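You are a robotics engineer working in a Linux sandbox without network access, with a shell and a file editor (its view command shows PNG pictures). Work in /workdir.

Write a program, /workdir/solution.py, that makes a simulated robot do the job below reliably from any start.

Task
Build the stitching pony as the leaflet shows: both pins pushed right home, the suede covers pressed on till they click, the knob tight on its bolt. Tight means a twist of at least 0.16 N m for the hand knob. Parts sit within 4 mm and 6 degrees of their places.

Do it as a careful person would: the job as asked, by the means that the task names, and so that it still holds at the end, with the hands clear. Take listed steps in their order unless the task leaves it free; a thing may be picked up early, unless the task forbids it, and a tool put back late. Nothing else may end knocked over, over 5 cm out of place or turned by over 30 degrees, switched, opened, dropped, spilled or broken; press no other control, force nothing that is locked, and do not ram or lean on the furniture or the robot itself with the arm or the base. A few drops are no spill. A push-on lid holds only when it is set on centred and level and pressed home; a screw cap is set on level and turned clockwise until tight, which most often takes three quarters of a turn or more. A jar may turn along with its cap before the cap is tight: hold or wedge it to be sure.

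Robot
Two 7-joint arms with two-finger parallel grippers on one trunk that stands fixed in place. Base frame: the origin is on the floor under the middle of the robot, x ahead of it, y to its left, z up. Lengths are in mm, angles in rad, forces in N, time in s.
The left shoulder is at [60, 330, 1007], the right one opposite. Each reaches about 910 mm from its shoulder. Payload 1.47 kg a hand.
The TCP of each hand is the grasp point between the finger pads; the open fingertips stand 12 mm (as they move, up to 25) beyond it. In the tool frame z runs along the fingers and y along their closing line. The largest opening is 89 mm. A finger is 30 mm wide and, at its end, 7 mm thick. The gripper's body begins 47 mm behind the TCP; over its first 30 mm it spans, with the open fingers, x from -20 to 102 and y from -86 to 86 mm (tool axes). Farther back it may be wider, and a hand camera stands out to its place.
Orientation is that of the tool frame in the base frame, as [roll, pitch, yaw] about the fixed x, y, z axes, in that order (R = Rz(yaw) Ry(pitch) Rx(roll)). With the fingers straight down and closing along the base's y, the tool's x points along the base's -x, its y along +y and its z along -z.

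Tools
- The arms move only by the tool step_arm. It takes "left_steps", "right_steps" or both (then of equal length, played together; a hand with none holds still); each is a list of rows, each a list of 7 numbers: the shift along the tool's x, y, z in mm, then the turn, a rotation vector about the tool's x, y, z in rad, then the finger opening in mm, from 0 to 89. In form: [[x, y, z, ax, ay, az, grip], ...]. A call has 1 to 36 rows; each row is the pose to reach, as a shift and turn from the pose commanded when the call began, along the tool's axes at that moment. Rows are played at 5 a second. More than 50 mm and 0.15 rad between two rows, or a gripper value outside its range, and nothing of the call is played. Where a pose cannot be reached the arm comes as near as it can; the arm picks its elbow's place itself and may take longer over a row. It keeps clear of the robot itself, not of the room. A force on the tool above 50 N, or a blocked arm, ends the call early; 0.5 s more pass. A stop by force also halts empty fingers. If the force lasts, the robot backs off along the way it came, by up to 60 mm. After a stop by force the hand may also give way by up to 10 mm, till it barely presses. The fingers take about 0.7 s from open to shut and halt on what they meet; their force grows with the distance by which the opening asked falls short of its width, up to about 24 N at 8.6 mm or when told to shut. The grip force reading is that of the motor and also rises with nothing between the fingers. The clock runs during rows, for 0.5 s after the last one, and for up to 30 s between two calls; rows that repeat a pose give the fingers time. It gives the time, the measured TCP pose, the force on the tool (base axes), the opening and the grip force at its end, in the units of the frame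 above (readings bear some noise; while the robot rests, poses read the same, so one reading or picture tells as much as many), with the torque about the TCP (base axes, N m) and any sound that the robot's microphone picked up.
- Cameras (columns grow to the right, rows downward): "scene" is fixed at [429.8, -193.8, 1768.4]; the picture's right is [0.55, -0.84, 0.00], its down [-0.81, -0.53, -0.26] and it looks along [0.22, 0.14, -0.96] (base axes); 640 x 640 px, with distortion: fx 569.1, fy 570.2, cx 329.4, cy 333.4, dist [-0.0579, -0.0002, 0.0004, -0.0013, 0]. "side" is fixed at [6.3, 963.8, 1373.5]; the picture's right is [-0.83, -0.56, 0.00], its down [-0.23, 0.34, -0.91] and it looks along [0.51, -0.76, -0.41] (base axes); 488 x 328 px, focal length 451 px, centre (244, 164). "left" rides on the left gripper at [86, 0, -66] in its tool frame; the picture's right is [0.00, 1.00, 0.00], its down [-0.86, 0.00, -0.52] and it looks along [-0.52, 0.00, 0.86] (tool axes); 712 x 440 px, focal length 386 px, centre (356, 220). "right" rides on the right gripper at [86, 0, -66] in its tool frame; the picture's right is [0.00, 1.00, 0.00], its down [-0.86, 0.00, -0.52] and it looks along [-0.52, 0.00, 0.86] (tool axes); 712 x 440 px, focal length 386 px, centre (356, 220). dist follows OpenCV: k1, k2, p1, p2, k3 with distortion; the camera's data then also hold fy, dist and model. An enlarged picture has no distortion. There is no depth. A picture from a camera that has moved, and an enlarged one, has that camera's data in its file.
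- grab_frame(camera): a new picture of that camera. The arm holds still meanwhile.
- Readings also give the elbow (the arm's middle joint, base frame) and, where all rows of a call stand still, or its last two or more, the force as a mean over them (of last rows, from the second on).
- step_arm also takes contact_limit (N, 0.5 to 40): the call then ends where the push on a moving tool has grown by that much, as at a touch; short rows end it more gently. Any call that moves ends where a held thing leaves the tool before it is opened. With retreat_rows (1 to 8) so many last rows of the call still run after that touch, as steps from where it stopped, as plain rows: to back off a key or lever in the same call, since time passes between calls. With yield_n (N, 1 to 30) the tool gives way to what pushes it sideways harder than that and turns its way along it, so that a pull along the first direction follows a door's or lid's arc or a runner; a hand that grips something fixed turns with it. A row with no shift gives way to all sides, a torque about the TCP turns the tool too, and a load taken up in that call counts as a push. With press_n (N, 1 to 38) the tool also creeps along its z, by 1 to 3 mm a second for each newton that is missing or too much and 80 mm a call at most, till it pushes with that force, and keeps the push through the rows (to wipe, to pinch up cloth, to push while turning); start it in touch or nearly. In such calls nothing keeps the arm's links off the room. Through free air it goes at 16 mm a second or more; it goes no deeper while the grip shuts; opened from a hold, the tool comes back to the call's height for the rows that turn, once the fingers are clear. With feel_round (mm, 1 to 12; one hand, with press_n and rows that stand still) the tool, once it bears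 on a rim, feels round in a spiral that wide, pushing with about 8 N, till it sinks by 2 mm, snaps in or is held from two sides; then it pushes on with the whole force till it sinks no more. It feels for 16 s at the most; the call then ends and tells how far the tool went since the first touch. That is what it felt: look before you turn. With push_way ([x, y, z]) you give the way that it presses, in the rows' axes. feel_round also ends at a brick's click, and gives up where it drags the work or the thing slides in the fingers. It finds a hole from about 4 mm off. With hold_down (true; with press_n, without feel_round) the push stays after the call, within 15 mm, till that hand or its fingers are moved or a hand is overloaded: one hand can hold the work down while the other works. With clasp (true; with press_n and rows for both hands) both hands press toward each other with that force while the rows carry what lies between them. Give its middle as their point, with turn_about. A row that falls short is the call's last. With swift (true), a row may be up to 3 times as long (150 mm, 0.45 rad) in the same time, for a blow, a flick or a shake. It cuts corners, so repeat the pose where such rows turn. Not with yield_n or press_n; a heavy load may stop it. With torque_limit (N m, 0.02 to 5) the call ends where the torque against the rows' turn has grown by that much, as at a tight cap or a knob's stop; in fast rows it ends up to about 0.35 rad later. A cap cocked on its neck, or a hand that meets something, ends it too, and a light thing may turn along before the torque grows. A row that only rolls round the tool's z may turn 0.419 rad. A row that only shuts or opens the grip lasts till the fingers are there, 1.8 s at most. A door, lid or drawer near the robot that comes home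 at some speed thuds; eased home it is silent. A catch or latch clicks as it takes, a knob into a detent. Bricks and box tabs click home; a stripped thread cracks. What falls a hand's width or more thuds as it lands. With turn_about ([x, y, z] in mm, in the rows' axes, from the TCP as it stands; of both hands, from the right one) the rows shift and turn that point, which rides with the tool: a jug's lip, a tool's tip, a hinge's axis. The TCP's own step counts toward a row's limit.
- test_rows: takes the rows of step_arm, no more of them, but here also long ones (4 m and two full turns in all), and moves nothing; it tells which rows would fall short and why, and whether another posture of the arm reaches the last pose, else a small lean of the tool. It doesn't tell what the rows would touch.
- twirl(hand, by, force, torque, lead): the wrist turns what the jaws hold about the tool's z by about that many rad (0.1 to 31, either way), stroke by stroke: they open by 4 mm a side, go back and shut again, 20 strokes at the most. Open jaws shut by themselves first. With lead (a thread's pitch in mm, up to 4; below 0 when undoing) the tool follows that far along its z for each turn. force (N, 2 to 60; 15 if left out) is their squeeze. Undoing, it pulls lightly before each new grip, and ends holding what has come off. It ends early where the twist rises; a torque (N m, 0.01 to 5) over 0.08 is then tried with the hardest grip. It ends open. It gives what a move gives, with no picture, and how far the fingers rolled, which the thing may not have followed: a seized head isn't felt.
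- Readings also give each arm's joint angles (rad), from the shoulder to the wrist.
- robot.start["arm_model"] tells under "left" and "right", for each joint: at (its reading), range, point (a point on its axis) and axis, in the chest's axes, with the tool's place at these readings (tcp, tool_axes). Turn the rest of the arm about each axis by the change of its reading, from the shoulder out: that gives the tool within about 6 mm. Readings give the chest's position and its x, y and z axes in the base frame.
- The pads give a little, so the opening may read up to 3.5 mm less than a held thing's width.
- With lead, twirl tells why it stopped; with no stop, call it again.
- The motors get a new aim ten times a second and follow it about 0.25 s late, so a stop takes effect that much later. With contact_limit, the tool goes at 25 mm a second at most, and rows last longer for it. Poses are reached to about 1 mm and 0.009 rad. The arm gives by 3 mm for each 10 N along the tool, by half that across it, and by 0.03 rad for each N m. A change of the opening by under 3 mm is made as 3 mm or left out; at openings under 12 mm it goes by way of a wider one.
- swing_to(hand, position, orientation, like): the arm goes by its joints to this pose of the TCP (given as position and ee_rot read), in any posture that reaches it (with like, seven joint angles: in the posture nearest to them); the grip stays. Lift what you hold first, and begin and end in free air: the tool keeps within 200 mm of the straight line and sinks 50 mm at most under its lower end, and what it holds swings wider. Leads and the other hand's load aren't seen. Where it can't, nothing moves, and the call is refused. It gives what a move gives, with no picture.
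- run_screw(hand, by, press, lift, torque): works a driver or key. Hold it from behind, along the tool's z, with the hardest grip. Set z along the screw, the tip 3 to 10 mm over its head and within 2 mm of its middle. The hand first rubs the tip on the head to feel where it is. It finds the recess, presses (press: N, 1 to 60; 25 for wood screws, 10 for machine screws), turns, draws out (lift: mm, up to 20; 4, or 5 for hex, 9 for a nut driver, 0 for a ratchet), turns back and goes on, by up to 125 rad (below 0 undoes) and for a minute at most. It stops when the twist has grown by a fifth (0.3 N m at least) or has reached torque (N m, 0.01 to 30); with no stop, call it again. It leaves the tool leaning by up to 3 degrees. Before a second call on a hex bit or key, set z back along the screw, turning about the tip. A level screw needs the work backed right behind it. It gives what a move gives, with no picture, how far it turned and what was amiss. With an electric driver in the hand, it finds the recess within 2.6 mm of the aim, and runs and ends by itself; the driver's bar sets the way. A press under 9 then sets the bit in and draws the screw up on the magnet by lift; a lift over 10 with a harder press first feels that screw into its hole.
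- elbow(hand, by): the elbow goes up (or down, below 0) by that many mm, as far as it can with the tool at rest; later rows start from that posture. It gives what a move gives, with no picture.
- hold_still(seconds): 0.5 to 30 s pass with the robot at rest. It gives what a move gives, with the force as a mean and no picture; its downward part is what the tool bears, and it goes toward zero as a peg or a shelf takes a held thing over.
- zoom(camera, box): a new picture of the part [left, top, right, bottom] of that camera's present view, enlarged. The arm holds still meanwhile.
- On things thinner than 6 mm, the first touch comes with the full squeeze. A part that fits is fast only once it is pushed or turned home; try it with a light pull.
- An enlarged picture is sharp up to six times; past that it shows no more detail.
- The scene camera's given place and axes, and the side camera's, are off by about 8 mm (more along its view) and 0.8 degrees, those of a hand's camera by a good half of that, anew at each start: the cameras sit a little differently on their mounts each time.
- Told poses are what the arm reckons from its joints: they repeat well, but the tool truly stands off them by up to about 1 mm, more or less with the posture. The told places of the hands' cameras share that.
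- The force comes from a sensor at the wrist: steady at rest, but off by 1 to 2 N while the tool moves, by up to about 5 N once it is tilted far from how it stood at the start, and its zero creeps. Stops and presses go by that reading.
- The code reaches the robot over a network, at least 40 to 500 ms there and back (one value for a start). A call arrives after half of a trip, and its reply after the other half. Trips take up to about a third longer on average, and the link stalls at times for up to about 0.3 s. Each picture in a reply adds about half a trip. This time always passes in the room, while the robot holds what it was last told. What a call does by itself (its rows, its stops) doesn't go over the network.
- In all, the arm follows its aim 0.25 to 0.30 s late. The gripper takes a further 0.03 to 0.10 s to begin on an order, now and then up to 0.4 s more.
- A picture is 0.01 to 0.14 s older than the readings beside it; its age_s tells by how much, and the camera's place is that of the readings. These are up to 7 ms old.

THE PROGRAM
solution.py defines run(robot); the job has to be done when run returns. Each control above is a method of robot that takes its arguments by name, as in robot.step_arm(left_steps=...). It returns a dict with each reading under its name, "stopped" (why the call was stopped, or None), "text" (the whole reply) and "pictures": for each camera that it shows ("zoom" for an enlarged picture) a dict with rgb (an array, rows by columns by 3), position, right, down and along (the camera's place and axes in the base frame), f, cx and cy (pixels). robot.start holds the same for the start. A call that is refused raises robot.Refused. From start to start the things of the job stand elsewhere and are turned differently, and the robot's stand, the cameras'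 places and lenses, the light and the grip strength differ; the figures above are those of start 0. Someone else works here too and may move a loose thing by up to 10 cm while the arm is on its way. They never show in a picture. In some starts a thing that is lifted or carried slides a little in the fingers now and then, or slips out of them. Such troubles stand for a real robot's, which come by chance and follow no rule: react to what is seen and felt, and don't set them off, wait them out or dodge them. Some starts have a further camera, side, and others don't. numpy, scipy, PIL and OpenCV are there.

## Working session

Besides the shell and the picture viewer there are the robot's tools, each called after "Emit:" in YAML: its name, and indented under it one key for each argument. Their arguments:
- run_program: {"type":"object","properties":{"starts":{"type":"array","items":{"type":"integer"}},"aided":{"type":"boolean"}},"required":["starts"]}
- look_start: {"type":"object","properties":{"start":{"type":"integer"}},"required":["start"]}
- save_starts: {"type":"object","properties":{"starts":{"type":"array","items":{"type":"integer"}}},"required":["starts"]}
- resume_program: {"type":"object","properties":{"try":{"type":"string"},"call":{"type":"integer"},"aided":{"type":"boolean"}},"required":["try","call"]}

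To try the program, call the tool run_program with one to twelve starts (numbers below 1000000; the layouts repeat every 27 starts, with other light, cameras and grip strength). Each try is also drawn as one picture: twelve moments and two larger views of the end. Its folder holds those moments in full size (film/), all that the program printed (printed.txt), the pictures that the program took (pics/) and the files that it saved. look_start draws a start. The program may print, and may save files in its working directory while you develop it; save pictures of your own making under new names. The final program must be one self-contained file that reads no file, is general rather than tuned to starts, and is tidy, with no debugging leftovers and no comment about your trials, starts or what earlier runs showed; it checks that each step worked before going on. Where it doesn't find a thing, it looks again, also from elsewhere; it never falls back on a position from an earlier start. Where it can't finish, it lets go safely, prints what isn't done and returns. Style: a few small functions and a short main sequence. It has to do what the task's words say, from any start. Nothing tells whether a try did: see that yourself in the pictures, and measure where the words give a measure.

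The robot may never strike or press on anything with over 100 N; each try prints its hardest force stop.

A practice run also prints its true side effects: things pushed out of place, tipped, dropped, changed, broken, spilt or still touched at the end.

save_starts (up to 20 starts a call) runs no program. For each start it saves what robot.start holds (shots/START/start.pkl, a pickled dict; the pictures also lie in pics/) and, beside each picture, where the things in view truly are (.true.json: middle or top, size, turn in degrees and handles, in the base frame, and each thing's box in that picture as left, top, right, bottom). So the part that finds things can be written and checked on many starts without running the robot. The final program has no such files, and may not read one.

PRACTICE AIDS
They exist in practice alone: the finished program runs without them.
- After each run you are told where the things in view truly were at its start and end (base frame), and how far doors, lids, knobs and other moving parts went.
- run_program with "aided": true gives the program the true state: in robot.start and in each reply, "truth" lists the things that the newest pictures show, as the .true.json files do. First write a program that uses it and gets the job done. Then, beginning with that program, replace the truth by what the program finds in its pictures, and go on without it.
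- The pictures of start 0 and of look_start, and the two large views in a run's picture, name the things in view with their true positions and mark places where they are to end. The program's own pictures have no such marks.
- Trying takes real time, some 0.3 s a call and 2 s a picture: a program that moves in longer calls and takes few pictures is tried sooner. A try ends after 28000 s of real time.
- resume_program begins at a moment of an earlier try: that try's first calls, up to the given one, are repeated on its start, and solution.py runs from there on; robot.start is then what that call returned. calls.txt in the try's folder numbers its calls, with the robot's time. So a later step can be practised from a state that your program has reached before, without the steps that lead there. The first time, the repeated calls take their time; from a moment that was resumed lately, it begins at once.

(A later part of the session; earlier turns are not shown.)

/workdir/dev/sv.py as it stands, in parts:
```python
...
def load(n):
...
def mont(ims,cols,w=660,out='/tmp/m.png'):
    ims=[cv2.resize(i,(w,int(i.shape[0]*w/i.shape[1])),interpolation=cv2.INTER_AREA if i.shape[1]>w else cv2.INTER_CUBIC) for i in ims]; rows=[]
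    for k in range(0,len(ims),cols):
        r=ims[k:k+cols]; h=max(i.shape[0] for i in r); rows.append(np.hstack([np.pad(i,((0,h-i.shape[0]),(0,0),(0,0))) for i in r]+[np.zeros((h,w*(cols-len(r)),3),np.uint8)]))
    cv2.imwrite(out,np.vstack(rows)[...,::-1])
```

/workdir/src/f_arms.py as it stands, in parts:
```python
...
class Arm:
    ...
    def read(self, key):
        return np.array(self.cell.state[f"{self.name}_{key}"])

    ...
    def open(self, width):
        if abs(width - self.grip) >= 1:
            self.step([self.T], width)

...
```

```bash
cd /workdir && cat src/f_arms.py src/g_grasps.py
```

```text
# ---------------------------------------------------------------- the arms

class Trouble(Exception):
    """A step didn't work."""


def lens():
    return Thing("lens", np.eye(4), Balls(np.zeros((1, 3)), np.zeros(1)))


class Cell:
    """The robot's last readings and what is known of the things on the table."""

    def __init__(self, robot):
        self.robot, self.state, self.things = robot, dict(robot.start), []
        self.left, self.right = self.arms = Arm(self, "left"), Arm(self, "right")
        self.left.other, self.right.other = self.right, self.left
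        self.random = np.random.default_rng(0)

    def call(self, control, **arguments):
        reply = getattr(self.robot, control)(**arguments)
        self.state.update(reply)
        for arm in self.arms:
            if arm.load:
                arm.load.T = arm.T @ arm.hold
        return reply

    def all(self, kind):
        return [thing for thing in self.things if thing.kind == kind]


class Arm:
    def __init__(self, cell, name):
        self.cell, self.name, self.lens = cell, name, lens()
        self.chain = Chain(cell.state["arm_model"][name], cell.state["chest position"])
        self.grip, self.load, self.hold, self.claim = 89.0, None, None, []

    def read(self, key):
        return np.array(self.cell.state[f"{self.name}_{key}"])

    @property
    def T(self):
        return pose(Rotation.from_euler("xyz", self.read("ee_rot")).as_matrix(), self.read("position"))

    @property
    def joints(self):
        return self.read("joint angles")

    @property
    def width(self):
        return int(np.clip(self.read("width").round(), 0, 89))

    def body(self):
        balls = Balls(self.chain.forward(self.joints)[1], Chain.RADII)
        return [Thing("arm", np.eye(4), balls), Thing("palm", self.T, palm(self.width)), Thing("fingers", self.T, fingers(self.width))]

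    def reserve(self, *poses):
        """Keep the other arm out of the room that this one needs to go to these poses."""
        self.claim = [part.at(shift(T[:3, 3] - self.T[:3, 3]) @ part.T) for T in poses for part in self.body()]

    def obstacles(self, *but):
        return [t for t in self.cell.things if t is not self.load and t not in but] + self.other.body() + self.other.claim

    def carry(self, thing):
        self.load, self.hold = thing, thing and inv(self.T) @ thing.T

    def step(self, poses, grip=None, **options):
        self.grip = self.grip if grip is None else float(np.clip(grip, 0, 89))
        steps = [inv(self.T) @ T for T in poses]
        rows = [[*D[:3, 3].tolist(), *rotvec(D).tolist(), self.grip] for D in steps]
        return self.cell.call("step_arm", **{self.name + "_steps": rows}, **options)

    def line(self, T, pace=35, **options):
        """Move straight to the pose, by so many mm a row."""
        D = inv(self.T) @ T
        count = int(np.clip(max(norm(D[:3, 3]) / pace, norm(rotvec(D)) / 0.12) + 1, 1, 36))
        return self.step([blend(self.T, T, (k + 1) / count) for k in range(count)], **options)

    def open(self, width):
        if abs(width - self.grip) >= 1:
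            self.step([self.T], width)

    def posture(self, poses, obstacles):
        """The price and joint angles of the best posture at the first pose from which the other poses can follow."""
        prices, later = np.zeros(1), None
        for T in poses[::-1]:
            joints = self.chain.inverse(T)[::2]
            if not len(joints):
                return np.inf, None
            balls = self.chain.forward(joints)[1]
            room = (gap(balls, obstacles, 110) - Chain.RADII).min(1)
            own = self.chain.awkwardness(joints, balls) + np.where(room > 4, np.maximum(40 - room, 0) / 15, np.inf)
            prices = own / len(poses) + (0 if later is None else (prices + 2 * cdist(joints, later, "chebyshev") ** 2).min(1))
            later = joints
        best = (prices + 0.08 * np.abs(later - self.joints).sum(1)).argmin()
        return prices[best], later[best]

    def clearance(self, joints, obstacles):
        """The least gap between the arm or its load and the obstacles, at each of these postures."""
        tools, balls = self.chain.forward(joints)
        points = hand_points(self.width, 14)
        if self.load:
            points = np.r_[points, apply(self.hold, self.load.shape.spread(10))]
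        return np.minimum(gap(carry(tools, points), obstacles).min(1), (gap(balls, obstacles, 100) - Chain.RADII).min(1))

    def route(self, goal):
        """Postures that lead to the goal with room to spare all the way."""
        start, obstacles = self.joints, self.obstacles()
        ends = self.clearance(np.array([start, goal]), obstacles)

        @functools.cache
        def free(a, b, room):
            joints = np.linspace(nodes[a], nodes[b], int(np.abs(nodes[b] - nodes[a]).max() / 0.04) + 4)
            away = np.array([np.abs(joints - end).max(1) for end in (start, goal)])
            needed = np.minimum((ends[:, None] - 2 + 1.3 * room * away).min(0), room)
            return all((self.clearance(joints[k::4], obstacles) >= needed[k::4]).all() for k in (2, 0, 1, 3))

        nodes, blocked = [start, goal, self.chain.rest], collections.defaultdict(list)
        for end, lift in itertools.product((start, goal, (start + goal) / 2), ((0, 0, 50), (-20, 0, 120), (-90, 0, 220))):
            found = self.chain.inverse(shift(lift) @ self.chain.forward(end)[0])
            nodes += list(found[np.argsort(norm(found - end, axis=1))[:1]])
        for spread, room in ((0.2, 22), (0.3, 22), (0.45, 22), (0.6, 22), (0.3, 12), (0.8, 12), (0.8, 12)):
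            lengths = cdist(nodes, nodes) + 0.3
            for _ in range(60):
                for a, b in blocked[room]:
                    lengths[a, b] = lengths[b, a] = np.inf
                route, before = [0], dijkstra(lengths, indices=1, return_predecessors=True)[1]
                while before[route[-1]] >= 0:
                    route.append(before[route[-1]])
                if route[-1] != 1:
                    break
                bad = next((edge for edge in zip(route, route[1:]) if not free(*edge, room)), None)
                if not bad:
                    return [nodes[k] for k in route]
                blocked[room].append(bad)
            random = self.cell.random
            more = start + random.random((40, 1)) * (goal - start) + random.normal(0, spread, (40, 7))
            more = more[self.chain.allows(more)]
            nodes += list(more[self.clearance(more, obstacles) >= 30][:12]) if len(more) else []
        raise Trouble(f"the {self.name} arm finds no free way")

    def follow(self, route):
        """Lead the tool along the way that these postures give it."""
        rows = [self.T]
        for a, b in zip(route, route[1:]):
            tools = self.chain.forward(np.linspace(a, b, 200))[0]
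            turns = np.arccos(np.clip((np.einsum("nij,nij->n", tools[1:, :3, :3], tools[:-1, :3, :3]) - 1) / 2, -1, 1))
            lengths = np.maximum(norm(np.diff(tools[:, :3, 3], axis=0), axis=1) / 44, turns / 0.125)
            lengths = np.cumsum(np.maximum(lengths, np.abs(b - a).max() / 199 / 0.18))
            rows += list(tools[np.searchsorted(lengths, np.linspace(0, lengths[-1], int(lengths[-1]) + 2))])
        for k in range(1, len(rows), 36):
            if stopped := self.step(rows[k:k + 36])["stopped"]:
                raise Trouble(f"the {self.name} arm was stopped: {stopped}")
        0 and print("follow", self.name, len(route) - 1, len(rows), "dq", self.joints - route[-1], "q", route[-1], "off", round(norm(self.T[:3, 3] - rows[-1][:3, 3]), 1))

    def swing(self, goal):
        self.follow(self.route(goal))

    def go(self, *poses, but=()):
        """Travel to the first pose, in a posture that also suits the others."""
        price, joints = self.posture(poses, self.obstacles(*but))
        if price == np.inf:
            raise Trouble(f"a pose is beyond the {self.name} arm")
        self.swing(joints)

    def park(self):
        if np.abs(self.joints - self.chain.rest).max() > 0.2:
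            self.swing(self.chain.rest)

    def picture(self, points=None):
        """What the hand's camera sees, enlarged round the points if any are given."""
        picture = self.cell.call("grab_frame", camera=self.name)["pictures"][self.name]
        view = View(picture, self.lens, self.body()[2:] + self.other.body())
        view.marks = [Thing("pads", self.T, Shape(pads(float(self.read("width")))))] if not self.load else []
        return view

    def look(self, target, distance, direction=Z):
        """Bring the camera to where it sees the target from about this distance and direction."""
        obstacles, options = self.obstacles(), []
        screens = [t for t in obstacles if t not in self.other.claim and gap(target, [t], table=False) > 5]
        sides = np.vstack([Z] + [ring(np.sin(a), np.cos(a), 16) for a in rad([15, 30, 45, 60, 75])])
        eyes = np.vstack([target + k * distance * sides for k in (1, 1.25, 1.6)])
        prices = 3 * norm(unit(eyes - target) - unit(direction), axis=1) + 2 * norm(eyes - target, axis=1) / distance
        prices += [5 * (not in_sight(target[None], eye, screens, 4)[0]) for eye in eyes]
        rolls = spins(12) @ turn(-0.15 * X) @ inv(CAMERA)
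        tools = (np.array([frame(target - eye, X, eye) for eye in eyes])[:, None] @ rolls).reshape(-1, 4, 4)
        prices = np.repeat(prices, len(rolls)) + self.chain.strain(tools) + np.maximum(-tools[:, 2, 0], 0)
        prices += 0.15 * (3 - np.einsum("nij,ij->n", tools[:, :3, :3], self.T[:3, :3]))
        prices[gap(carry(tools, hand_points(self.width, 24)), obstacles).min(1) < 28] = np.inf
        for k in np.argsort(prices)[:300]:
            if len(options) < 14 and prices[k] < np.inf:
                price, joints = self.posture([tools[k]], obstacles)
                if price < np.inf:
                    options.append((price + prices[k] + 0.3 * norm(joints - self.joints), joints))
        if not options:
            raise Trouble(f"the {self.name} camera finds no view")
        self.swing(min(options, key=lambda option: option[0])[1])
        return self.picture()


# ---------------------------------------------------------------- choosing grasps

def spins(count, middle=None):
    turns = [turn(2 * np.pi * k / count * Z) for k in range(count)]
    return np.array(turns + ([] if middle is None else [T @ turn(np.pi * X, middle * Z) for T in turns]))


def across(degrees):
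    return turn(rad(degrees) * Z)[:3, 0]


SYMMETRIES = {"base": spins(1), "spacer": spins(2), "jaw": spins(1), "pin": spins(18), "cover": spins(2), "bolt": spins(4),
              "washer": spins(18, 0), "knob": spins(6), "post": spins(12, 35), "wax": spins(18), "reel": spins(12, 23)}

# Where a part can be pinched: the point, the closing line, the width and a price.
PINCHES = {
    "base": [((0, 0, 48), Y, 75.5, 0)] + [((0, s * 31.5, 48), Y, 12, 1) for s in SIDES] + [((s * 37.6, 0, 50), X, 12, 2) for s in SIDES],
    "spacer": [((0, 0, z), axis, width, 0) for z in (30, 46) for axis, width in ((Y, 50), (X, 30))] + [((0, 0, 28), Z, 56, 0)],
    "jaw": [((x, 0, z), Y, 50, abs(z - 105) / 50) for x, z in ((0, 65), (0, 90), (0, 115), (3, 140), (12, 160))]
           + [((0, y, 110), X, 16, 0.3) for y in (-15, 15)],
    "pin": [((0, 0, -11), Y, 18, 0), ((0, 0, 20), Y, 8, 1)],
    "cover": [((0, 0, 15), Y, 54.5, 0), ((0, 0, 15), X, 14.5, 0.3), ((0, 0, 12), Z, 24.4, 0.3)],
    "bolt": [((0, 0, -5.5), across(a), 22, 0) for a in range(0, 90, 15)] + [((0, 0, 35), across(a), 8, 1) for a in (0, 30, 60)],
    "washer": [((0, 0, 0), Y, 27.4, 0), ((11, 0, 0), Z, 5.6, 1)],
    "knob": [((0, 0, 19), Y, 32.3, 0), ((0, 0, 19), X, 36, 2)],
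    "post": [((0, 0, z), Y, 10, 0) for z in (40, 58)],
    "wax": [((0, 0, 19), Y, 35.8, 0)],
    "reel": [((0, 0, z), Y, 37, 0) for z in (23, 35)],
}
PLAY = 13
HOVER = 60


def opening(width):
    return int(min(width + PLAY, 89))


@functools.cache
def grasps(kind):
    """The tool poses in the part's frame at which the hand can come in and shut on it, with their widths and prices."""
    shape, found = SHAPES[kind], []
    for (point, axis, width, price), angle, roll, depth, aside in itertools.product(
            PINCHES[kind], rad(np.arange(0, 360, 15)), spins(2), (4.5, 9, 16), (-9, 0, 9)):
        T = frame(axis, X if axis[2] else Z, point) @ turn(angle * Z) @ frame(X, -Y) @ roll @ shift(aside, 0, depth - fingertip(width))
        coming = carry([T, T @ shift(0, 0, -25), T @ shift(0, 0, -HOVER)], hand_points(opening(width), 8)).reshape(-1, 3)
        if shape.distance(coming).min() > 2.5 and shape.distance(apply(T, hand_points(round(width) + 2, 8))).min() > 0.3:
            found.append((T, width, price + {4.5: 1.0, 9: 0.3, 16: 0}[depth] + abs(aside) / 15))
    return tuple(np.array(column) for column in zip(*found))


class Station:
    """One arm's grasps on a part at one pose, which the part reaches or leaves by way of the given shift."""

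    def __init__(self, arm, thing, T, way, only=True):
        self.arm, self.thing, self.T, self.way = arm, thing, T, way
        self.obstacles, (local, self.widths, _) = arm.obstacles(thing), grasps(thing.kind)
        self.tools = (T @ SYMMETRIES[thing.kind])[:, None] @ local
        self.prices = np.where(only, arm.chain.strain(self.tools), np.inf)
        self.checked = np.zeros(self.prices.shape, bool)
        for step, width in itertools.product((60, 14), np.unique(self.widths)):
            some = (self.prices < np.inf) & (self.widths == width)
            if some.any():
                self.prices[some] += np.where(self.room(self.tools[some], opening(width), step) > 1, 0, np.inf)

    def room(self, tools, width, step):
        return gap(carry(tools, hand_points(width, step)), self.obstacles, 10).min(-1)

    def path(self, tool):
        return tool @ shift(0, 0, -HOVER), tool, shift(self.way) @ tool

    def best(self, grasp):
        """The index of the cheapest way to use the grasp, after a closer look at it."""
        index = self.prices[:, grasp].argmin(), grasp
        if not self.checked[index]:
            self.checked[index], width = True, self.widths[grasp]
            hover, tool, away = self.path(self.tools[index])
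            room = min(self.room([blend(tool, hover, k) for k in (0, 0.15, 0.4, 1)], opening(width), 4).min(),
                       self.room([blend(tool, away, k) for k in (0, 0.2, 0.5, 1)], round(width), 4).min())
            wide = gap(carry([hover, tool, away], palm(opening(width)).skin), self.obstacles).min()
            self.prices[index] += np.inf if room < 1.5 or wide < 5 else 3 / room + 15 / wide + self.arm.posture((hover, tool, away), self.obstacles)[0]
        return index


def cheapest(pairs):
    """Among pairs of stations, the price of the best grasp that serves both, the pair, the grasp's width and both tool poses."""
    best = (np.inf,)
    for count in range(300):
        totals = [a.prices.min(0) + b.prices.min(0) + grasps(a.thing.kind)[2] for a, b in pairs]
        k = np.argmin([total.min() for total in totals])
        (a, b), grasp = pairs[k], totals[k].argmin()
        if totals[k][grasp] >= best[0] - 0.6 - count / 30:
            break
        i, j = a.best(grasp), b.best(grasp)
        price = a.prices[i] + b.prices[j] + grasps(a.thing.kind)[2][grasp]
        if price < best[0]:
            best = price, (a, b), a.widths[grasp], a.tools[i], b.tools[j]
    return best
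```

```bash
cd /workdir && cat dev/sv.py dev/s1.py dev/truth.py dev/exp.py dev/fake.py dev/build.py dev/lab.py dev/mont.py; ls /tmp/*.py /tmp/*.pkl; ls runs | tail -40
```

```text
exec(open('/workdir/dev/lab.py').read()); exec(open('/workdir/dev/truth.py').read())
import glob,types
SURVEYS={int(f.split('start')[1].split('/')[0]):f for f in sorted(glob.glob('/workdir/runs/*/survey.pkl'))}
def load(n):
    d=pickle.load(open(SURVEYS[n],'rb')); cell=Cell(types.SimpleNamespace(start=d['start'])); cell.scene=lens(); views=[]
    for x in d['data']:
        if x['tag']=='full': continue
        cell.state.update(x['state'])
        if x['cam']=='scene': v=View(x['pic'],cell.scene,cell.left.body()+cell.right.body())
        else:
            arm=getattr(cell,x['cam']); v=View(x['pic'],arm.lens,arm.body()[2:]+arm.other.body()); v.marks=[Thing("pads", arm.T, Shape(pads(float(arm.read("width")))))]
        v.cam,v.tag=x['cam'],x['tag']; views.append(v)
    return cell,views,d['truth']
def drawn(view,things,colour=(0,255,0),im=None):
    im=np.clip(255*(view.rgb/255.)**0.8,0,255).astype(np.uint8) if im is None else im
    for t in things:
        P=apply(t.T,t.shape.outline(apply(inv(t.T),view.eye))[:,:3]); P=P[in_sight(P,view.eye,[o for o in things if o is not t])]
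        uv,z=view.project(P)
        for u in uv[(z>20)&view.covers(uv)]: cv2.circle(im,(int(u[0]*16),int(u[1]*16)),9,colour,-1,cv2.LINE_AA,4)
    return im
def mont(ims,cols,w=660,out='/tmp/m.png'):
    ims=[cv2.resize(i,(w,int(i.shape[0]*w/i.shape[1])),interpolation=cv2.INTER_AREA if i.shape[1]>w else cv2.INTER_CUBIC) for i in ims]; rows=[]
    for k in range(0,len(ims),cols):
        r=ims[k:k+cols]; h=max(i.shape[0] for i in r); rows.append(np.hstack([np.pad(i,((0,h-i.shape[0]),(0,0),(0,0))) for i in r]+[np.zeros((h,w*(cols-len(r)),3),np.uint8)]))
    cv2.imwrite(out,np.vstack(rows)[...,::-1])
def run(robot):
    cell=Cell(robot); truth=robot.start['truth']; DATA=[]
    def rec(arm,tag):
        p=SHOTS[-1]; DATA.append(dict(pic=p,tag=tag,cam=arm.name if arm else 'scene',state={k:v for k,v in cell.state.items() if k not in('pictures','text','truth')}))
    cell.things=[Thing('clutter',np.eye(4),Shape([box((380,900),(60,520),(740,950)),box((380,950),(-600,60),(740,830)),box((900,1100),(-500,400),(740,1030))],step=50))]
    for arm in cell.arms: arm.park()
    r=cell.call('grab_frame',camera='scene'); rec(None,'full'); by={t['name']:t for t in truth+r['truth']}; truth=r['truth']+[t for t in truth if 'board' in t['name']]
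    P=r['pictures']['scene']; v=View(P,lens())
    c=lambda n:np.array(by[n]['centre'],float); aims=[c('carriage bolt')+[95,-10,0],c('pony base'),c('wide washer')+[15,-75,0]]
    wall=(aims[0][1]+aims[2][1])/2-660; cell.things.append(Thing('wall',np.eye(4),Shape([box((-500,1500),(wall-300,wall),(0,2000))],step=500)))
    cell.call('zoom',camera='scene',box=[0,0,640,640]); rec(None,'all')
    for a in aims:
        uv,z=v.project(a+[40,0,0]); h=260*v.f/z; b=np.clip(np.r_[uv-h,uv+h],0,640).round().astype(int).tolist(); cell.call('zoom',camera='scene',box=b); rec(None,'zoom')
    for arm,a,s in((cell.left,aims[0],1),(cell.right,aims[2],-1)):
        a=a+[30,-30*s,20]
        for tgt,d,dirs in((a,380,[(-.9,.3*s,1),(0,.7*s,1),(0,0,1),(-.3,-.8*s,1)]),(aims[1],300,[(0,.2*s,1),(-.9,0,1)])):
            for k in dirs:
                try: arm.look(tgt,d,np.array(k)); rec(arm,'look')
                except Trouble as e: print(e,k)
        arm.park()
    pickle.dump(dict(data=DATA,truth=truth,start={k:v for k,v in robot.start.items() if k!='pictures'}),open('survey.pkl','wb'))
NAMES={'pony base':'base','spacer block':'spacer','pony jaw':'jaw','red headed pin':'pin','carriage bolt':'bolt','wide washer':'washer','reel post':'post','waxed thread reel':'reel','round wax cake':'wax','suede jaw cover':'cover','hand knob':'knob','pony jaw board':'jaw board','jaw board':'jaw board','pony parts board':'parts board'}
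def from_truth(ts):
    out=[]
    for t in ts:
        k=NAMES.get(t['name'])
        if not k: continue
        sh=SHAPES[k]; c=np.array(t['centre']); R=turn(rad(t['yaw'])*Z)
        if t['tilt']>45:
            if k in('pin','bolt'): R=frame(X,Z)
            elif k=='washer': R=frame(Y,Z)
            elif k=='cover': R=frame(np.cross(Z,across(t['yaw'])) if 0 else X,Z)
        if 'board' in k: out.append(Thing(k,shift(c[0],c[1],740)@R)); continue
        out.append(Thing(k,shift(c)@R@shift(-sh.middle)))
    return out
exec(open('/workdir/dev/truth.py').read())
import pickle,os,time,json
np.set_printoptions(precision=1,suppress=True,linewidth=170)
SHOTS=[]; N=[0]
_call=Cell.call
def call(self,c,**k):
    N[0]+=1
    r=_call(self,c,**k)
    for n,p in r['pictures'].items(): SHOTS.append(dict(p,tag=str(N[0]),cam=k.get('camera')))
    return r
Cell.call=call
def say(arm,tag,r=None,ref=None):
    s=arm.cell.state; e='' if ref is None else f" off {(arm.T[:3,3]-ref[:3,3])} {np.degrees(norm(rotvec(inv(ref)@arm.T))):.1f}deg"
    extra='' if r is None else ' | '.join(l for l in r['text'].split('\n') if not l.startswith(('left_','right_','clock','chest','right joints','left joints')))
    extra=extra.split('; the commanded')[0].replace('the force on the tool changed by as much as was asked','CONTACT')
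    print(f"[{N[0]} t{s['clock']:.0f}] {tag}{e} F{arm.read('force')} M{np.round(arm.read('moment')*1000)} w{float(arm.read('width'))} {extra}")
def keep(cell,tag):
    pickle.dump(dict(n=N[0],things=[(t.kind,t.T) for t in cell.things],arms=[(a.lens.T,a.grip,cell.things.index(a.load) if a.load else None,a.hold) for a in cell.arms],model=cell.state['arm_model']),open(f'/workdir/dev/ck/{tag}.pkl','wb'))
    print('checkpoint',tag,N[0],os.path.basename(os.getcwd()))
def restore(robot,tag):
    d=pickle.load(open(f'/workdir/dev/ck/{tag}.pkl','rb')); robot.start.setdefault('arm_model',d['model']); cell=Cell(robot); N[0]=d['n']
    cell.things=[Thing(k,T) for k,T in d['things']]
    for a,(L,g,i,h) in zip(cell.arms,d['arms']): a.lens.T,a.grip,a.load,a.hold=L,g,(None if i is None else cell.things[i]),h
    return cell
def draw(view,things,name):
    im=np.clip(255*(view.rgb/255.)**0.7,0,255).astype(np.uint8)
    for t in things:
        uv,z=view.project(apply(t.T,t.shape.outline(apply(inv(t.T),view.eye))[:,:3]))
        for u in uv[(z>20)&view.covers(uv)]: cv2.circle(im,(int(u[0]*16),int(u[1]*16)),10,(0,255,0),-1,cv2.LINE_AA,4)
    cv2.imwrite(name+'.png',im[...,::-1])
def rest(cell,*ts): return [t for t in cell.things if t not in ts]
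def show(t): return f"{t.kind} {t.middle} rot {np.degrees(rotvec(t.T))}"
def calibrate(cell):
    base=cell.all('base')[0]
    for arm in cell.arms:
        s=1 if arm.name=='left' else -1
        vs=[arm.look(base.middle,260,d) for d in((0,0,1),(-.7,0,1),(-.1,.7*s,1),(-.4,-.5*s,1))]
        fit({base:LEVEL,arm.lens:MOUNT},vs,(8,5,3,2,1.2,1.2),rest(cell,base))
        print(arm.name,show(base),arm.lens.T[:3,3],np.degrees(rotvec(arm.lens.T)),agreement(base,vs)); arm.park()
def refine(arm,thing,dirs=((0,0,1),(-.7,0,1)),trust_=LOOSE,d=200):
    vs=[arm.look(thing.middle,d,k) for k in dirs]; fit({thing:trust_},vs,(4,3,2,1.2,1.2),rest(arm.cell,thing)); print('  refine',show(thing),round(agreement(thing,vs,arm.cell.things),2)); return vs
def pick(arm,thing,tool,width,way):
    hover=tool@shift(0,0,-HOVER); arm.open(opening(width)); arm.go(hover,tool,shift(way)@tool,but=[thing])
    before=thing.T; v=arm.picture(); fit({thing:trust(0.02,1.0)},[v],(3,2,1.2),rest(arm.cell,thing)); tool=thing.T@inv(before)@tool
    draw(v,[thing],f'pick_{thing.kind}_{N[0]}')
    arm.line(tool@shift(0,0,-15)); r=arm.line(tool,contact_limit=8)
    r=arm.step([arm.T],0); say(arm,'shut',r,tool)
    arm.carry(thing); up=shift(way)@arm.T; r=arm.line(up,pace=12)
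def inhand(arm,fixed=(),views=(),t=trust(0.08,3)):
    thing=arm.load; v=arm.picture(); before=thing.at(thing.T)
    fit({thing:t,**{f:trust(0.01,1) for f in fixed}},[v,*views],(10,7,5,3,2,1.2,1.2),rest(arm.cell,thing,*fixed)); arm.carry(thing)
    print('  in hand moved',thing.middle-before.middle,np.degrees(rotvec(thing.T@inv(before.T))),round(agreement(thing,[v,*views],arm.cell.things),2)); draw(v,[thing,*fixed],f'hand_{thing.kind}_{N[0]}')
def plan(cell,thing,goal,way,lift=60*Z,arms=None):
    t=time.time()
    r=cheapest([(Station(a,thing,thing.T,lift),Station(a,thing,goal,way)) for a in arms or cell.arms])
    price,(a,b),w,tool,end=r
    print('plan',thing.kind,a.arm.name,round(price,1),w,'pick z',tool[:3,2].round(2).tolist(),'put z',end[:3,2].round(2).tolist(),round(time.time()-t,1),'s')
    return a.arm,w,tool,end
def release(arm,w):
    arm.open(opening(w)); arm.carry(None); arm.reserve(); r=arm.line(arm.T@shift(0,0,-HOVER))
def scene(cell,tag,at,px=70):
    p=cell.robot.start['pictures'].get('scene') if 0 else None
SEAT={'spacer':shift(0,0,18),'jaw':shift(-23.3,0,26),'pin':frame(X,Y,(-43.6,12,43)),'cover':shift(-9.3,0,196),'bolt':frame(X,Y,(-31.3,0,126)),'washer':frame(X,Y,(34.1,0,126)),'knob':frame(X,Y,(37,0,126)),'post':shift(-100,0,7),'wax':shift(100,0,8),'reel':shift(-100,0,18)}

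def nearest(goal,thing,end,arm): return min((goal@S for S in SYMMETRIES[thing.kind]),key=lambda T:norm(rotvec(inv(T)@end@arm.hold)))
def rel(base,t,goal): 
    g=min((goal@S for S in SYMMETRIES[t.kind]),key=lambda T:norm(rotvec(inv(T)@t.T))); return f"seat err {(t.T[:3,3]-g[:3,3])@base.T[:3,:3]} {np.degrees(rotvec(t.T@inv(g))@base.T[:3,:3])}"
PROBES=np.vstack([np.zeros(3),ring(1.2,0,5)])
def insert(arm,goal,axis,depth,force,tol=2.5):
    end=goal@inv(arm.hold); back=depth+4
    for o in apply(frame(axis,X),PROBES):
        arm.line(shift(o-back*axis)@end); r=arm.line(shift(o+2*axis)@end,pace=4,contact_limit=force); short=(end[:3,3]-arm.T[:3,3])@axis
        say(arm,f'probe short {short:.1f} {str(r["stopped"])[30:60]}',None,end)
        if short<tol: return True
        back=short+3; arm.line(shift(-3*axis)@arm.T)
    assert False
def hold(arm,base):
    st=Station(arm,base,base.T,0*Z); price,_,w,tool,_=cheapest([(st,st)]); print('hold',price,w,tool[:3,2])
    arm.open(opening(w)); arm.go(tool@shift(0,0,-HOVER),tool,but=[base]); arm.line(tool,contact_limit=8); r=arm.step([arm.T],0); say(arm,'holding',r,tool); return w
def poke(arm,point,axis,width=0):
    pts=fingers(width).corners; best=(np.inf,)
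    for z in [axis]+list(apply(frame(axis,X),np.r_[ring(.35,1,8),ring(.7,1,8)])):
        for S in spins(12):
            T=frame(z,X)@S; P=apply(T,pts); lead=P@axis; T=shift(point-P[lead>lead.max()-.4].mean(0))@T
            if gap(apply(shift(-6*axis)@T,hand_points(width,8)),arm.obstacles()).min()<4.5 or arm.chain.strain(T)==np.inf: continue
            p=arm.posture([shift(-40*axis)@T,T],arm.obstacles())[0]+3*(1-unit(z)@axis)-T[2,0]*.5
            if p<best[0]: best=(p,T)
    T=best[1]; print('poke',best[0],T[:3,2]); arm.open(width); arm.go(shift(-40*axis)@T,T); arm.line(shift(-12*axis)@T); return T
"""python3 dev/fake.py START : dry-run solution.py on a kinematic stand-in"""
import sys,os,pickle,numpy as np,time
G={}
class Refused(Exception): pass
class Fake:
    Refused=Refused
    def __init__(s,n,G):
        s.G=G; s.start=pickle.load(open(f'/workdir/shots/{n}/start.pkl','rb')); s.s={k:v for k,v in s.start.items() if k not in('pictures',)}
        s.ch={h:G['Chain'](s.s['arm_model'][h],s.s['chest position']) for h in('left','right')}; s.n=0
    def T(s,h): return s.G['pose'](s.G['Rotation'].from_euler('xyz',s.s[h+'_ee_rot']).as_matrix(),s.s[h+'_position'])
    def put(s,h,T,like):
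        Q=s.ch[h].inverse(T)
        if len(Q):
            q=Q[np.abs(Q-like).max(1).argmin()]; s.s[h+'_joint angles']=q.tolist()
        else: print('FAKE: out of reach',h,T[:3,3].round())
        s.s[h+'_position']=T[:3,3].tolist(); s.s[h+'_ee_rot']=s.G['Rotation'].from_matrix(T[:3,:3]).as_euler('xyz').tolist()
    def reply(s,**k): s.n+=1; return dict(s.s,stopped=None,text='',pictures=k)
    def step_arm(s,**k):
        for h in s.ch:
            if h+'_steps' in k:
                rows=np.array(k[h+'_steps']); assert len(rows)<=36; T0=s.T(h); last=np.eye(4)
                for r in rows:
                    D=s.G['shift'](r[:3])@s.G['turn'](r[3:6]); E=s.G['inv'](last)@D; w=s.G['rotvec'](E); last=D
                    assert np.linalg.norm(E[:3,3])<=50 and (np.linalg.norm(w)<=.15 or np.linalg.norm(w[:2])<1e-3),r
                    s.put(h,T0@D,np.array(s.s[h+'_joint angles']))
                s.s[h+'_width']=max(r[6],s.G.get('FAKE_WIDTH',[20])[0]) if r[6]==0 else r[6]; s.s['clock']+=.5+.2*len(rows)
        return s.reply()
    def swing_to(s,hand,position,orientation,like):
        s.put(hand,s.G['pose'](s.G['Rotation'].from_euler('xyz',orientation).as_matrix(),position),np.array(like)); s.s['clock']+=2; return s.reply()
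    def pic(s,camera):
        if camera=='scene': return dict(s.start['pictures']['scene'])
        C=s.T(camera)@s.G['CAMERA']
        return dict(rgb=np.full((440,712,3),99,np.uint8),f=386.,cx=356,cy=220,position=C[:3,3],right=C[:3,0],down=C[:3,1],along=C[:3,2])
    def grab_frame(s,camera): return s.reply(**{camera:s.pic(camera)})
    def zoom(s,camera,box): return s.reply(zoom=s.pic(camera))
    def __getattr__(s,n): return lambda **k: s.reply()
if __name__=='__main__':
    os.makedirs('/tmp/fake',exist_ok=True); os.chdir('/tmp/fake')
    src=open('/workdir/solution.py').read().replace("open(f'/workdir/dev/ck/{tag}.pkl','wb')","open(f'/tmp/fake/{tag}.pkl','wb')")
    src=src.replace('assert ','_=')
    src=src.replace('cell=Cell(robot); N[0]','cell=Cell(robot); [robot.put(a.name,a.chain.forward(a.chain.rest)[0],a.chain.rest) for a in cell.arms]; cell.state.update(robot.s); N[0]')
    exec(compile(src,'/workdir/solution.py','exec'),G); r=Fake(int(sys.argv[1]),G); t=time.time(); G['run'](r); print('calls',r.n,'cpu',round(time.time()-t))
import glob,sys
def source(extra=(),main=True):
    fs=sorted(glob.glob('/workdir/src/*.py'))
    if not main: fs=[f for f in fs if 'z_main' not in f]
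    return ''.join(open(f).read() for f in fs)+''.join('\n\n'+open(f).read() for f in extra)
if __name__=='__main__':
    open('/workdir/solution.py','w').write(source(sys.argv[1:]))
import sys,pickle,time,json; sys.path.insert(0,'/workdir/dev')
import build
exec(compile(build.source(main=False),'solution','exec'))
np.set_printoptions(precision=2,suppress=True,linewidth=170)
def start(n): return pickle.load(open(f'/workdir/shots/{n}/start.pkl','rb'))
import sys
from PIL import Image, ImageDraw
out,cols,w=sys.argv[1],int(sys.argv[2]),int(sys.argv[3]); fs=sys.argv[4:]
ims=[Image.open(f).convert('RGB') for f in fs]
ims=[i.resize((w,int(i.height*w/i.width)),Image.LANCZOS) if i.width!=w else i for i in ims]
h=max(i.height for i in ims)
W=Image.new('RGB',(cols*w,h*((len(ims)+cols-1)//cols)))
for k,i in enumerate(ims):
    ImageDraw.Draw(i).text((3,3),fs[k].split('/')[-1],fill=(255,255,0)); W.paste(i,((k%cols)*w,(k//cols)*h))
W.save(out)
/tmp/cols.pkl
/tmp/dbg.py
/tmp/e1.py
/tmp/e2.py
/tmp/e3.py
/tmp/e4.py
/tmp/e5.py
/tmp/e6.py
/tmp/e7.py
/tmp/e8.py
/tmp/e9.py
/tmp/fix17.pkl
/tmp/k.py
/tmp/lab0.pkl
/tmp/lab1.pkl
/tmp/lab10.pkl
/tmp/lab11.pkl
/tmp/lab12.pkl
/tmp/lab13.pkl
/tmp/lab14.pkl
/tmp/lab15.pkl
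/tmp/lab16.pkl
/tmp/lab18.pkl
/tmp/lab4.pkl
/tmp/lab5.pkl
/tmp/lab6.pkl
/tmp/lab7.pkl
/tmp/lab8.pkl
/tmp/lab9.pkl
/tmp/m1.py
/tmp/m2.py
/tmp/m3.py
/tmp/m4.py
/tmp/m5.py
/tmp/m6.py
/tmp/m7.py
/tmp/s1.py
/tmp/t.py
/tmp/t1.py
/tmp/t2.py
/tmp/t3.py
004_start17
005_start17
006_start17
007_start17
008_start17
009_start17
010_start17
011_start17
012_start17
013_start17
014_start17
015_start17
016_start17
017_start17
018_start17
019_start17
020_start17
021_start17
022_start17
023_start17
024_start0
024_start1
024_start4
024_start5
025_start0
025_start1
025_start4
025_start5
026_start10
026_start11
026_start12
026_start13
026_start14
026_start15
026_start16
026_start18
026_start6
026_start7
026_start8
026_start9
```

View /workdir/start0/pics/000_scene.png

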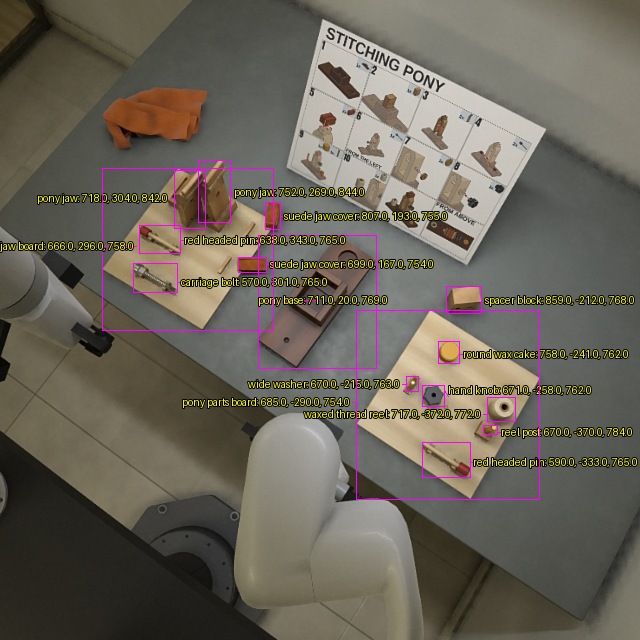

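```bash
cd /workdir && cat > /tmp/v1.py <<'E'
exec(open('/workdir/dev/sv.py').read())
ims=[]
for n in (6,7,9,12,14,16):
    cell,views,truth=load(n)
    ims+=[v.rgb for v in views if v.tag=='all']
mont(ims,3,640)
cell,views,truth=load(7)
for t in truth: print(t)
for v in views: print(v.cam,v.tag,v.f,v.eye)
E
python3 /tmp/v1.py
```

```text
{'name': 'pony base', 'centre': [656.0, -114.0, 769.0], 'size': [260.0, 90.0, 58.0], 'yaw': -166.0, 'tilt': 0, 'foot_top_z': [740.0, 798.0]}
{'name': 'spacer block', 'centre': [695.0, 26.0, 768.0], 'size': [30.0, 50.0, 56.0], 'yaw': 54.0, 'tilt': 0, 'foot_top_z': [740.0, 796.0]}
{'name': 'pony jaw', 'centre': [435.0, 211.0, 755.0], 'size': [30.0, 50.0, 190.0], 'yaw': -23.0, 'tilt': 85, 'foot_top_z': [727.0, 783.0]}
{'name': 'red headed pin', 'centre': [561.0, 322.0, 766.0], 'size': [18.0, 18.0, 94.0], 'yaw': 92.0, 'tilt': 79, 'foot_top_z': [747.0, 786.0]}
{'name': 'pony jaw', 'centre': [607.0, 301.0, 844.0], 'size': [30.0, 50.0, 190.0], 'yaw': -19.0, 'tilt': 0, 'foot_top_z': [749.0, 939.0]}
{'name': 'red headed pin', 'centre': [493.0, -383.0, 765.0], 'size': [18.0, 18.0, 94.0], 'yaw': 179.0, 'tilt': 90, 'foot_top_z': [756.0, 774.0]}
{'name': 'carriage bolt', 'centre': [474.0, 167.0, 755.0], 'size': [22.0, 22.0, 96.0], 'yaw': -155.0, 'tilt': 97, 'foot_top_z': [738.0, 773.0]}
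{'name': 'wide washer', 'centre': [571.0, -263.0, 763.0], 'size': [27.0, 27.0, 6.0], 'yaw': -179.0, 'tilt': 90, 'foot_top_z': [749.0, 776.0]}
{'name': 'reel post', 'centre': [574.0, -418.0, 784.0], 'size': [10.0, 10.0, 70.0], 'yaw': 91.0, 'tilt': 0, 'foot_top_z': [749.0, 819.0]}
{'name': 'waxed thread reel', 'centre': [674.0, -416.0, 772.0], 'size': [37.0, 37.0, 46.0], 'yaw': 91.0, 'tilt': 0, 'foot_top_z': [749.0, 795.0]}
{'name': 'round wax cake', 'centre': [672.0, -336.0, 762.0], 'size': [36.0, 36.0, 26.0], 'yaw': 91.0, 'tilt': 0, 'foot_top_z': [749.0, 775.0]}
{'name': 'suede jaw cover', 'centre': [699.0, 100.0, 753.0], 'size': [15.0, 55.0, 25.0], 'yaw': -90.0, 'tilt': 86, 'foot_top_z': [740.0, 766.0]}
{'name': 'suede jaw cover', 'centre': [515.0, 156.0, 762.0], 'size': [15.0, 55.0, 25.0], 'yaw': 175.0, 'tilt': 7, 'foot_top_z': [749.0, 776.0]}
{'name': 'hand knob', 'centre': [599.0, -345.0, 762.0], 'size': [36.0, 36.0, 27.0], 'yaw': 143.0, 'tilt': 0, 'foot_top_z': [749.0, 776.0]}
{'name': 'jaw board', 'centre': [585.0, 240.0, 758.0], 'size': [240.0, 260.0, 37.0], 'yaw': -90.0, 'tilt': 0, 'foot_top_z': [740.0, 777.0]}
{'name': 'pony parts board', 'centre': [587.0, -338.0, 754.0], 'size': [240.0, 260.0, 29.0], 'yaw': -89.0, 'tilt': 0, 'foot_top_z': [740.0, 769.0]}
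scene all 511.3 [ 405.4 -327.1 1755.1]
scene zoom 1355.5 [ 405.4 -327.1 1755.1]
scene zoom 1254.9 [ 405.4 -327.1 1755.1]
scene zoom 1153.4 [ 405.4 -327.1 1755.1]
left look 386.4 [ 423.8  202.3 1104.6]
left look 386.4 [ 598.9  316.5 1104.5]
left look 386.4 [ 599.2  128.7 1156. ]
left look 386.4 [ 496.8 -119.9 1044.5]
left look 386.4 [ 655.   -35.6 1058.9]
left look 386.4 [ 444.7 -114.8  983.1]
right look 386.4 [ 370.2 -413.1 1054. ]
right look 386.4 [ 614.8 -497.5 1113.7]
right look 386.4 [ 615.5 -308.9 1162.7]
right look 386.4 [ 513.7  -60.8 1053.3]
right look 386.4 [ 654.5 -192.6 1059.9]
right look 386.4 [ 506.5 -114.2 1030.6]
```

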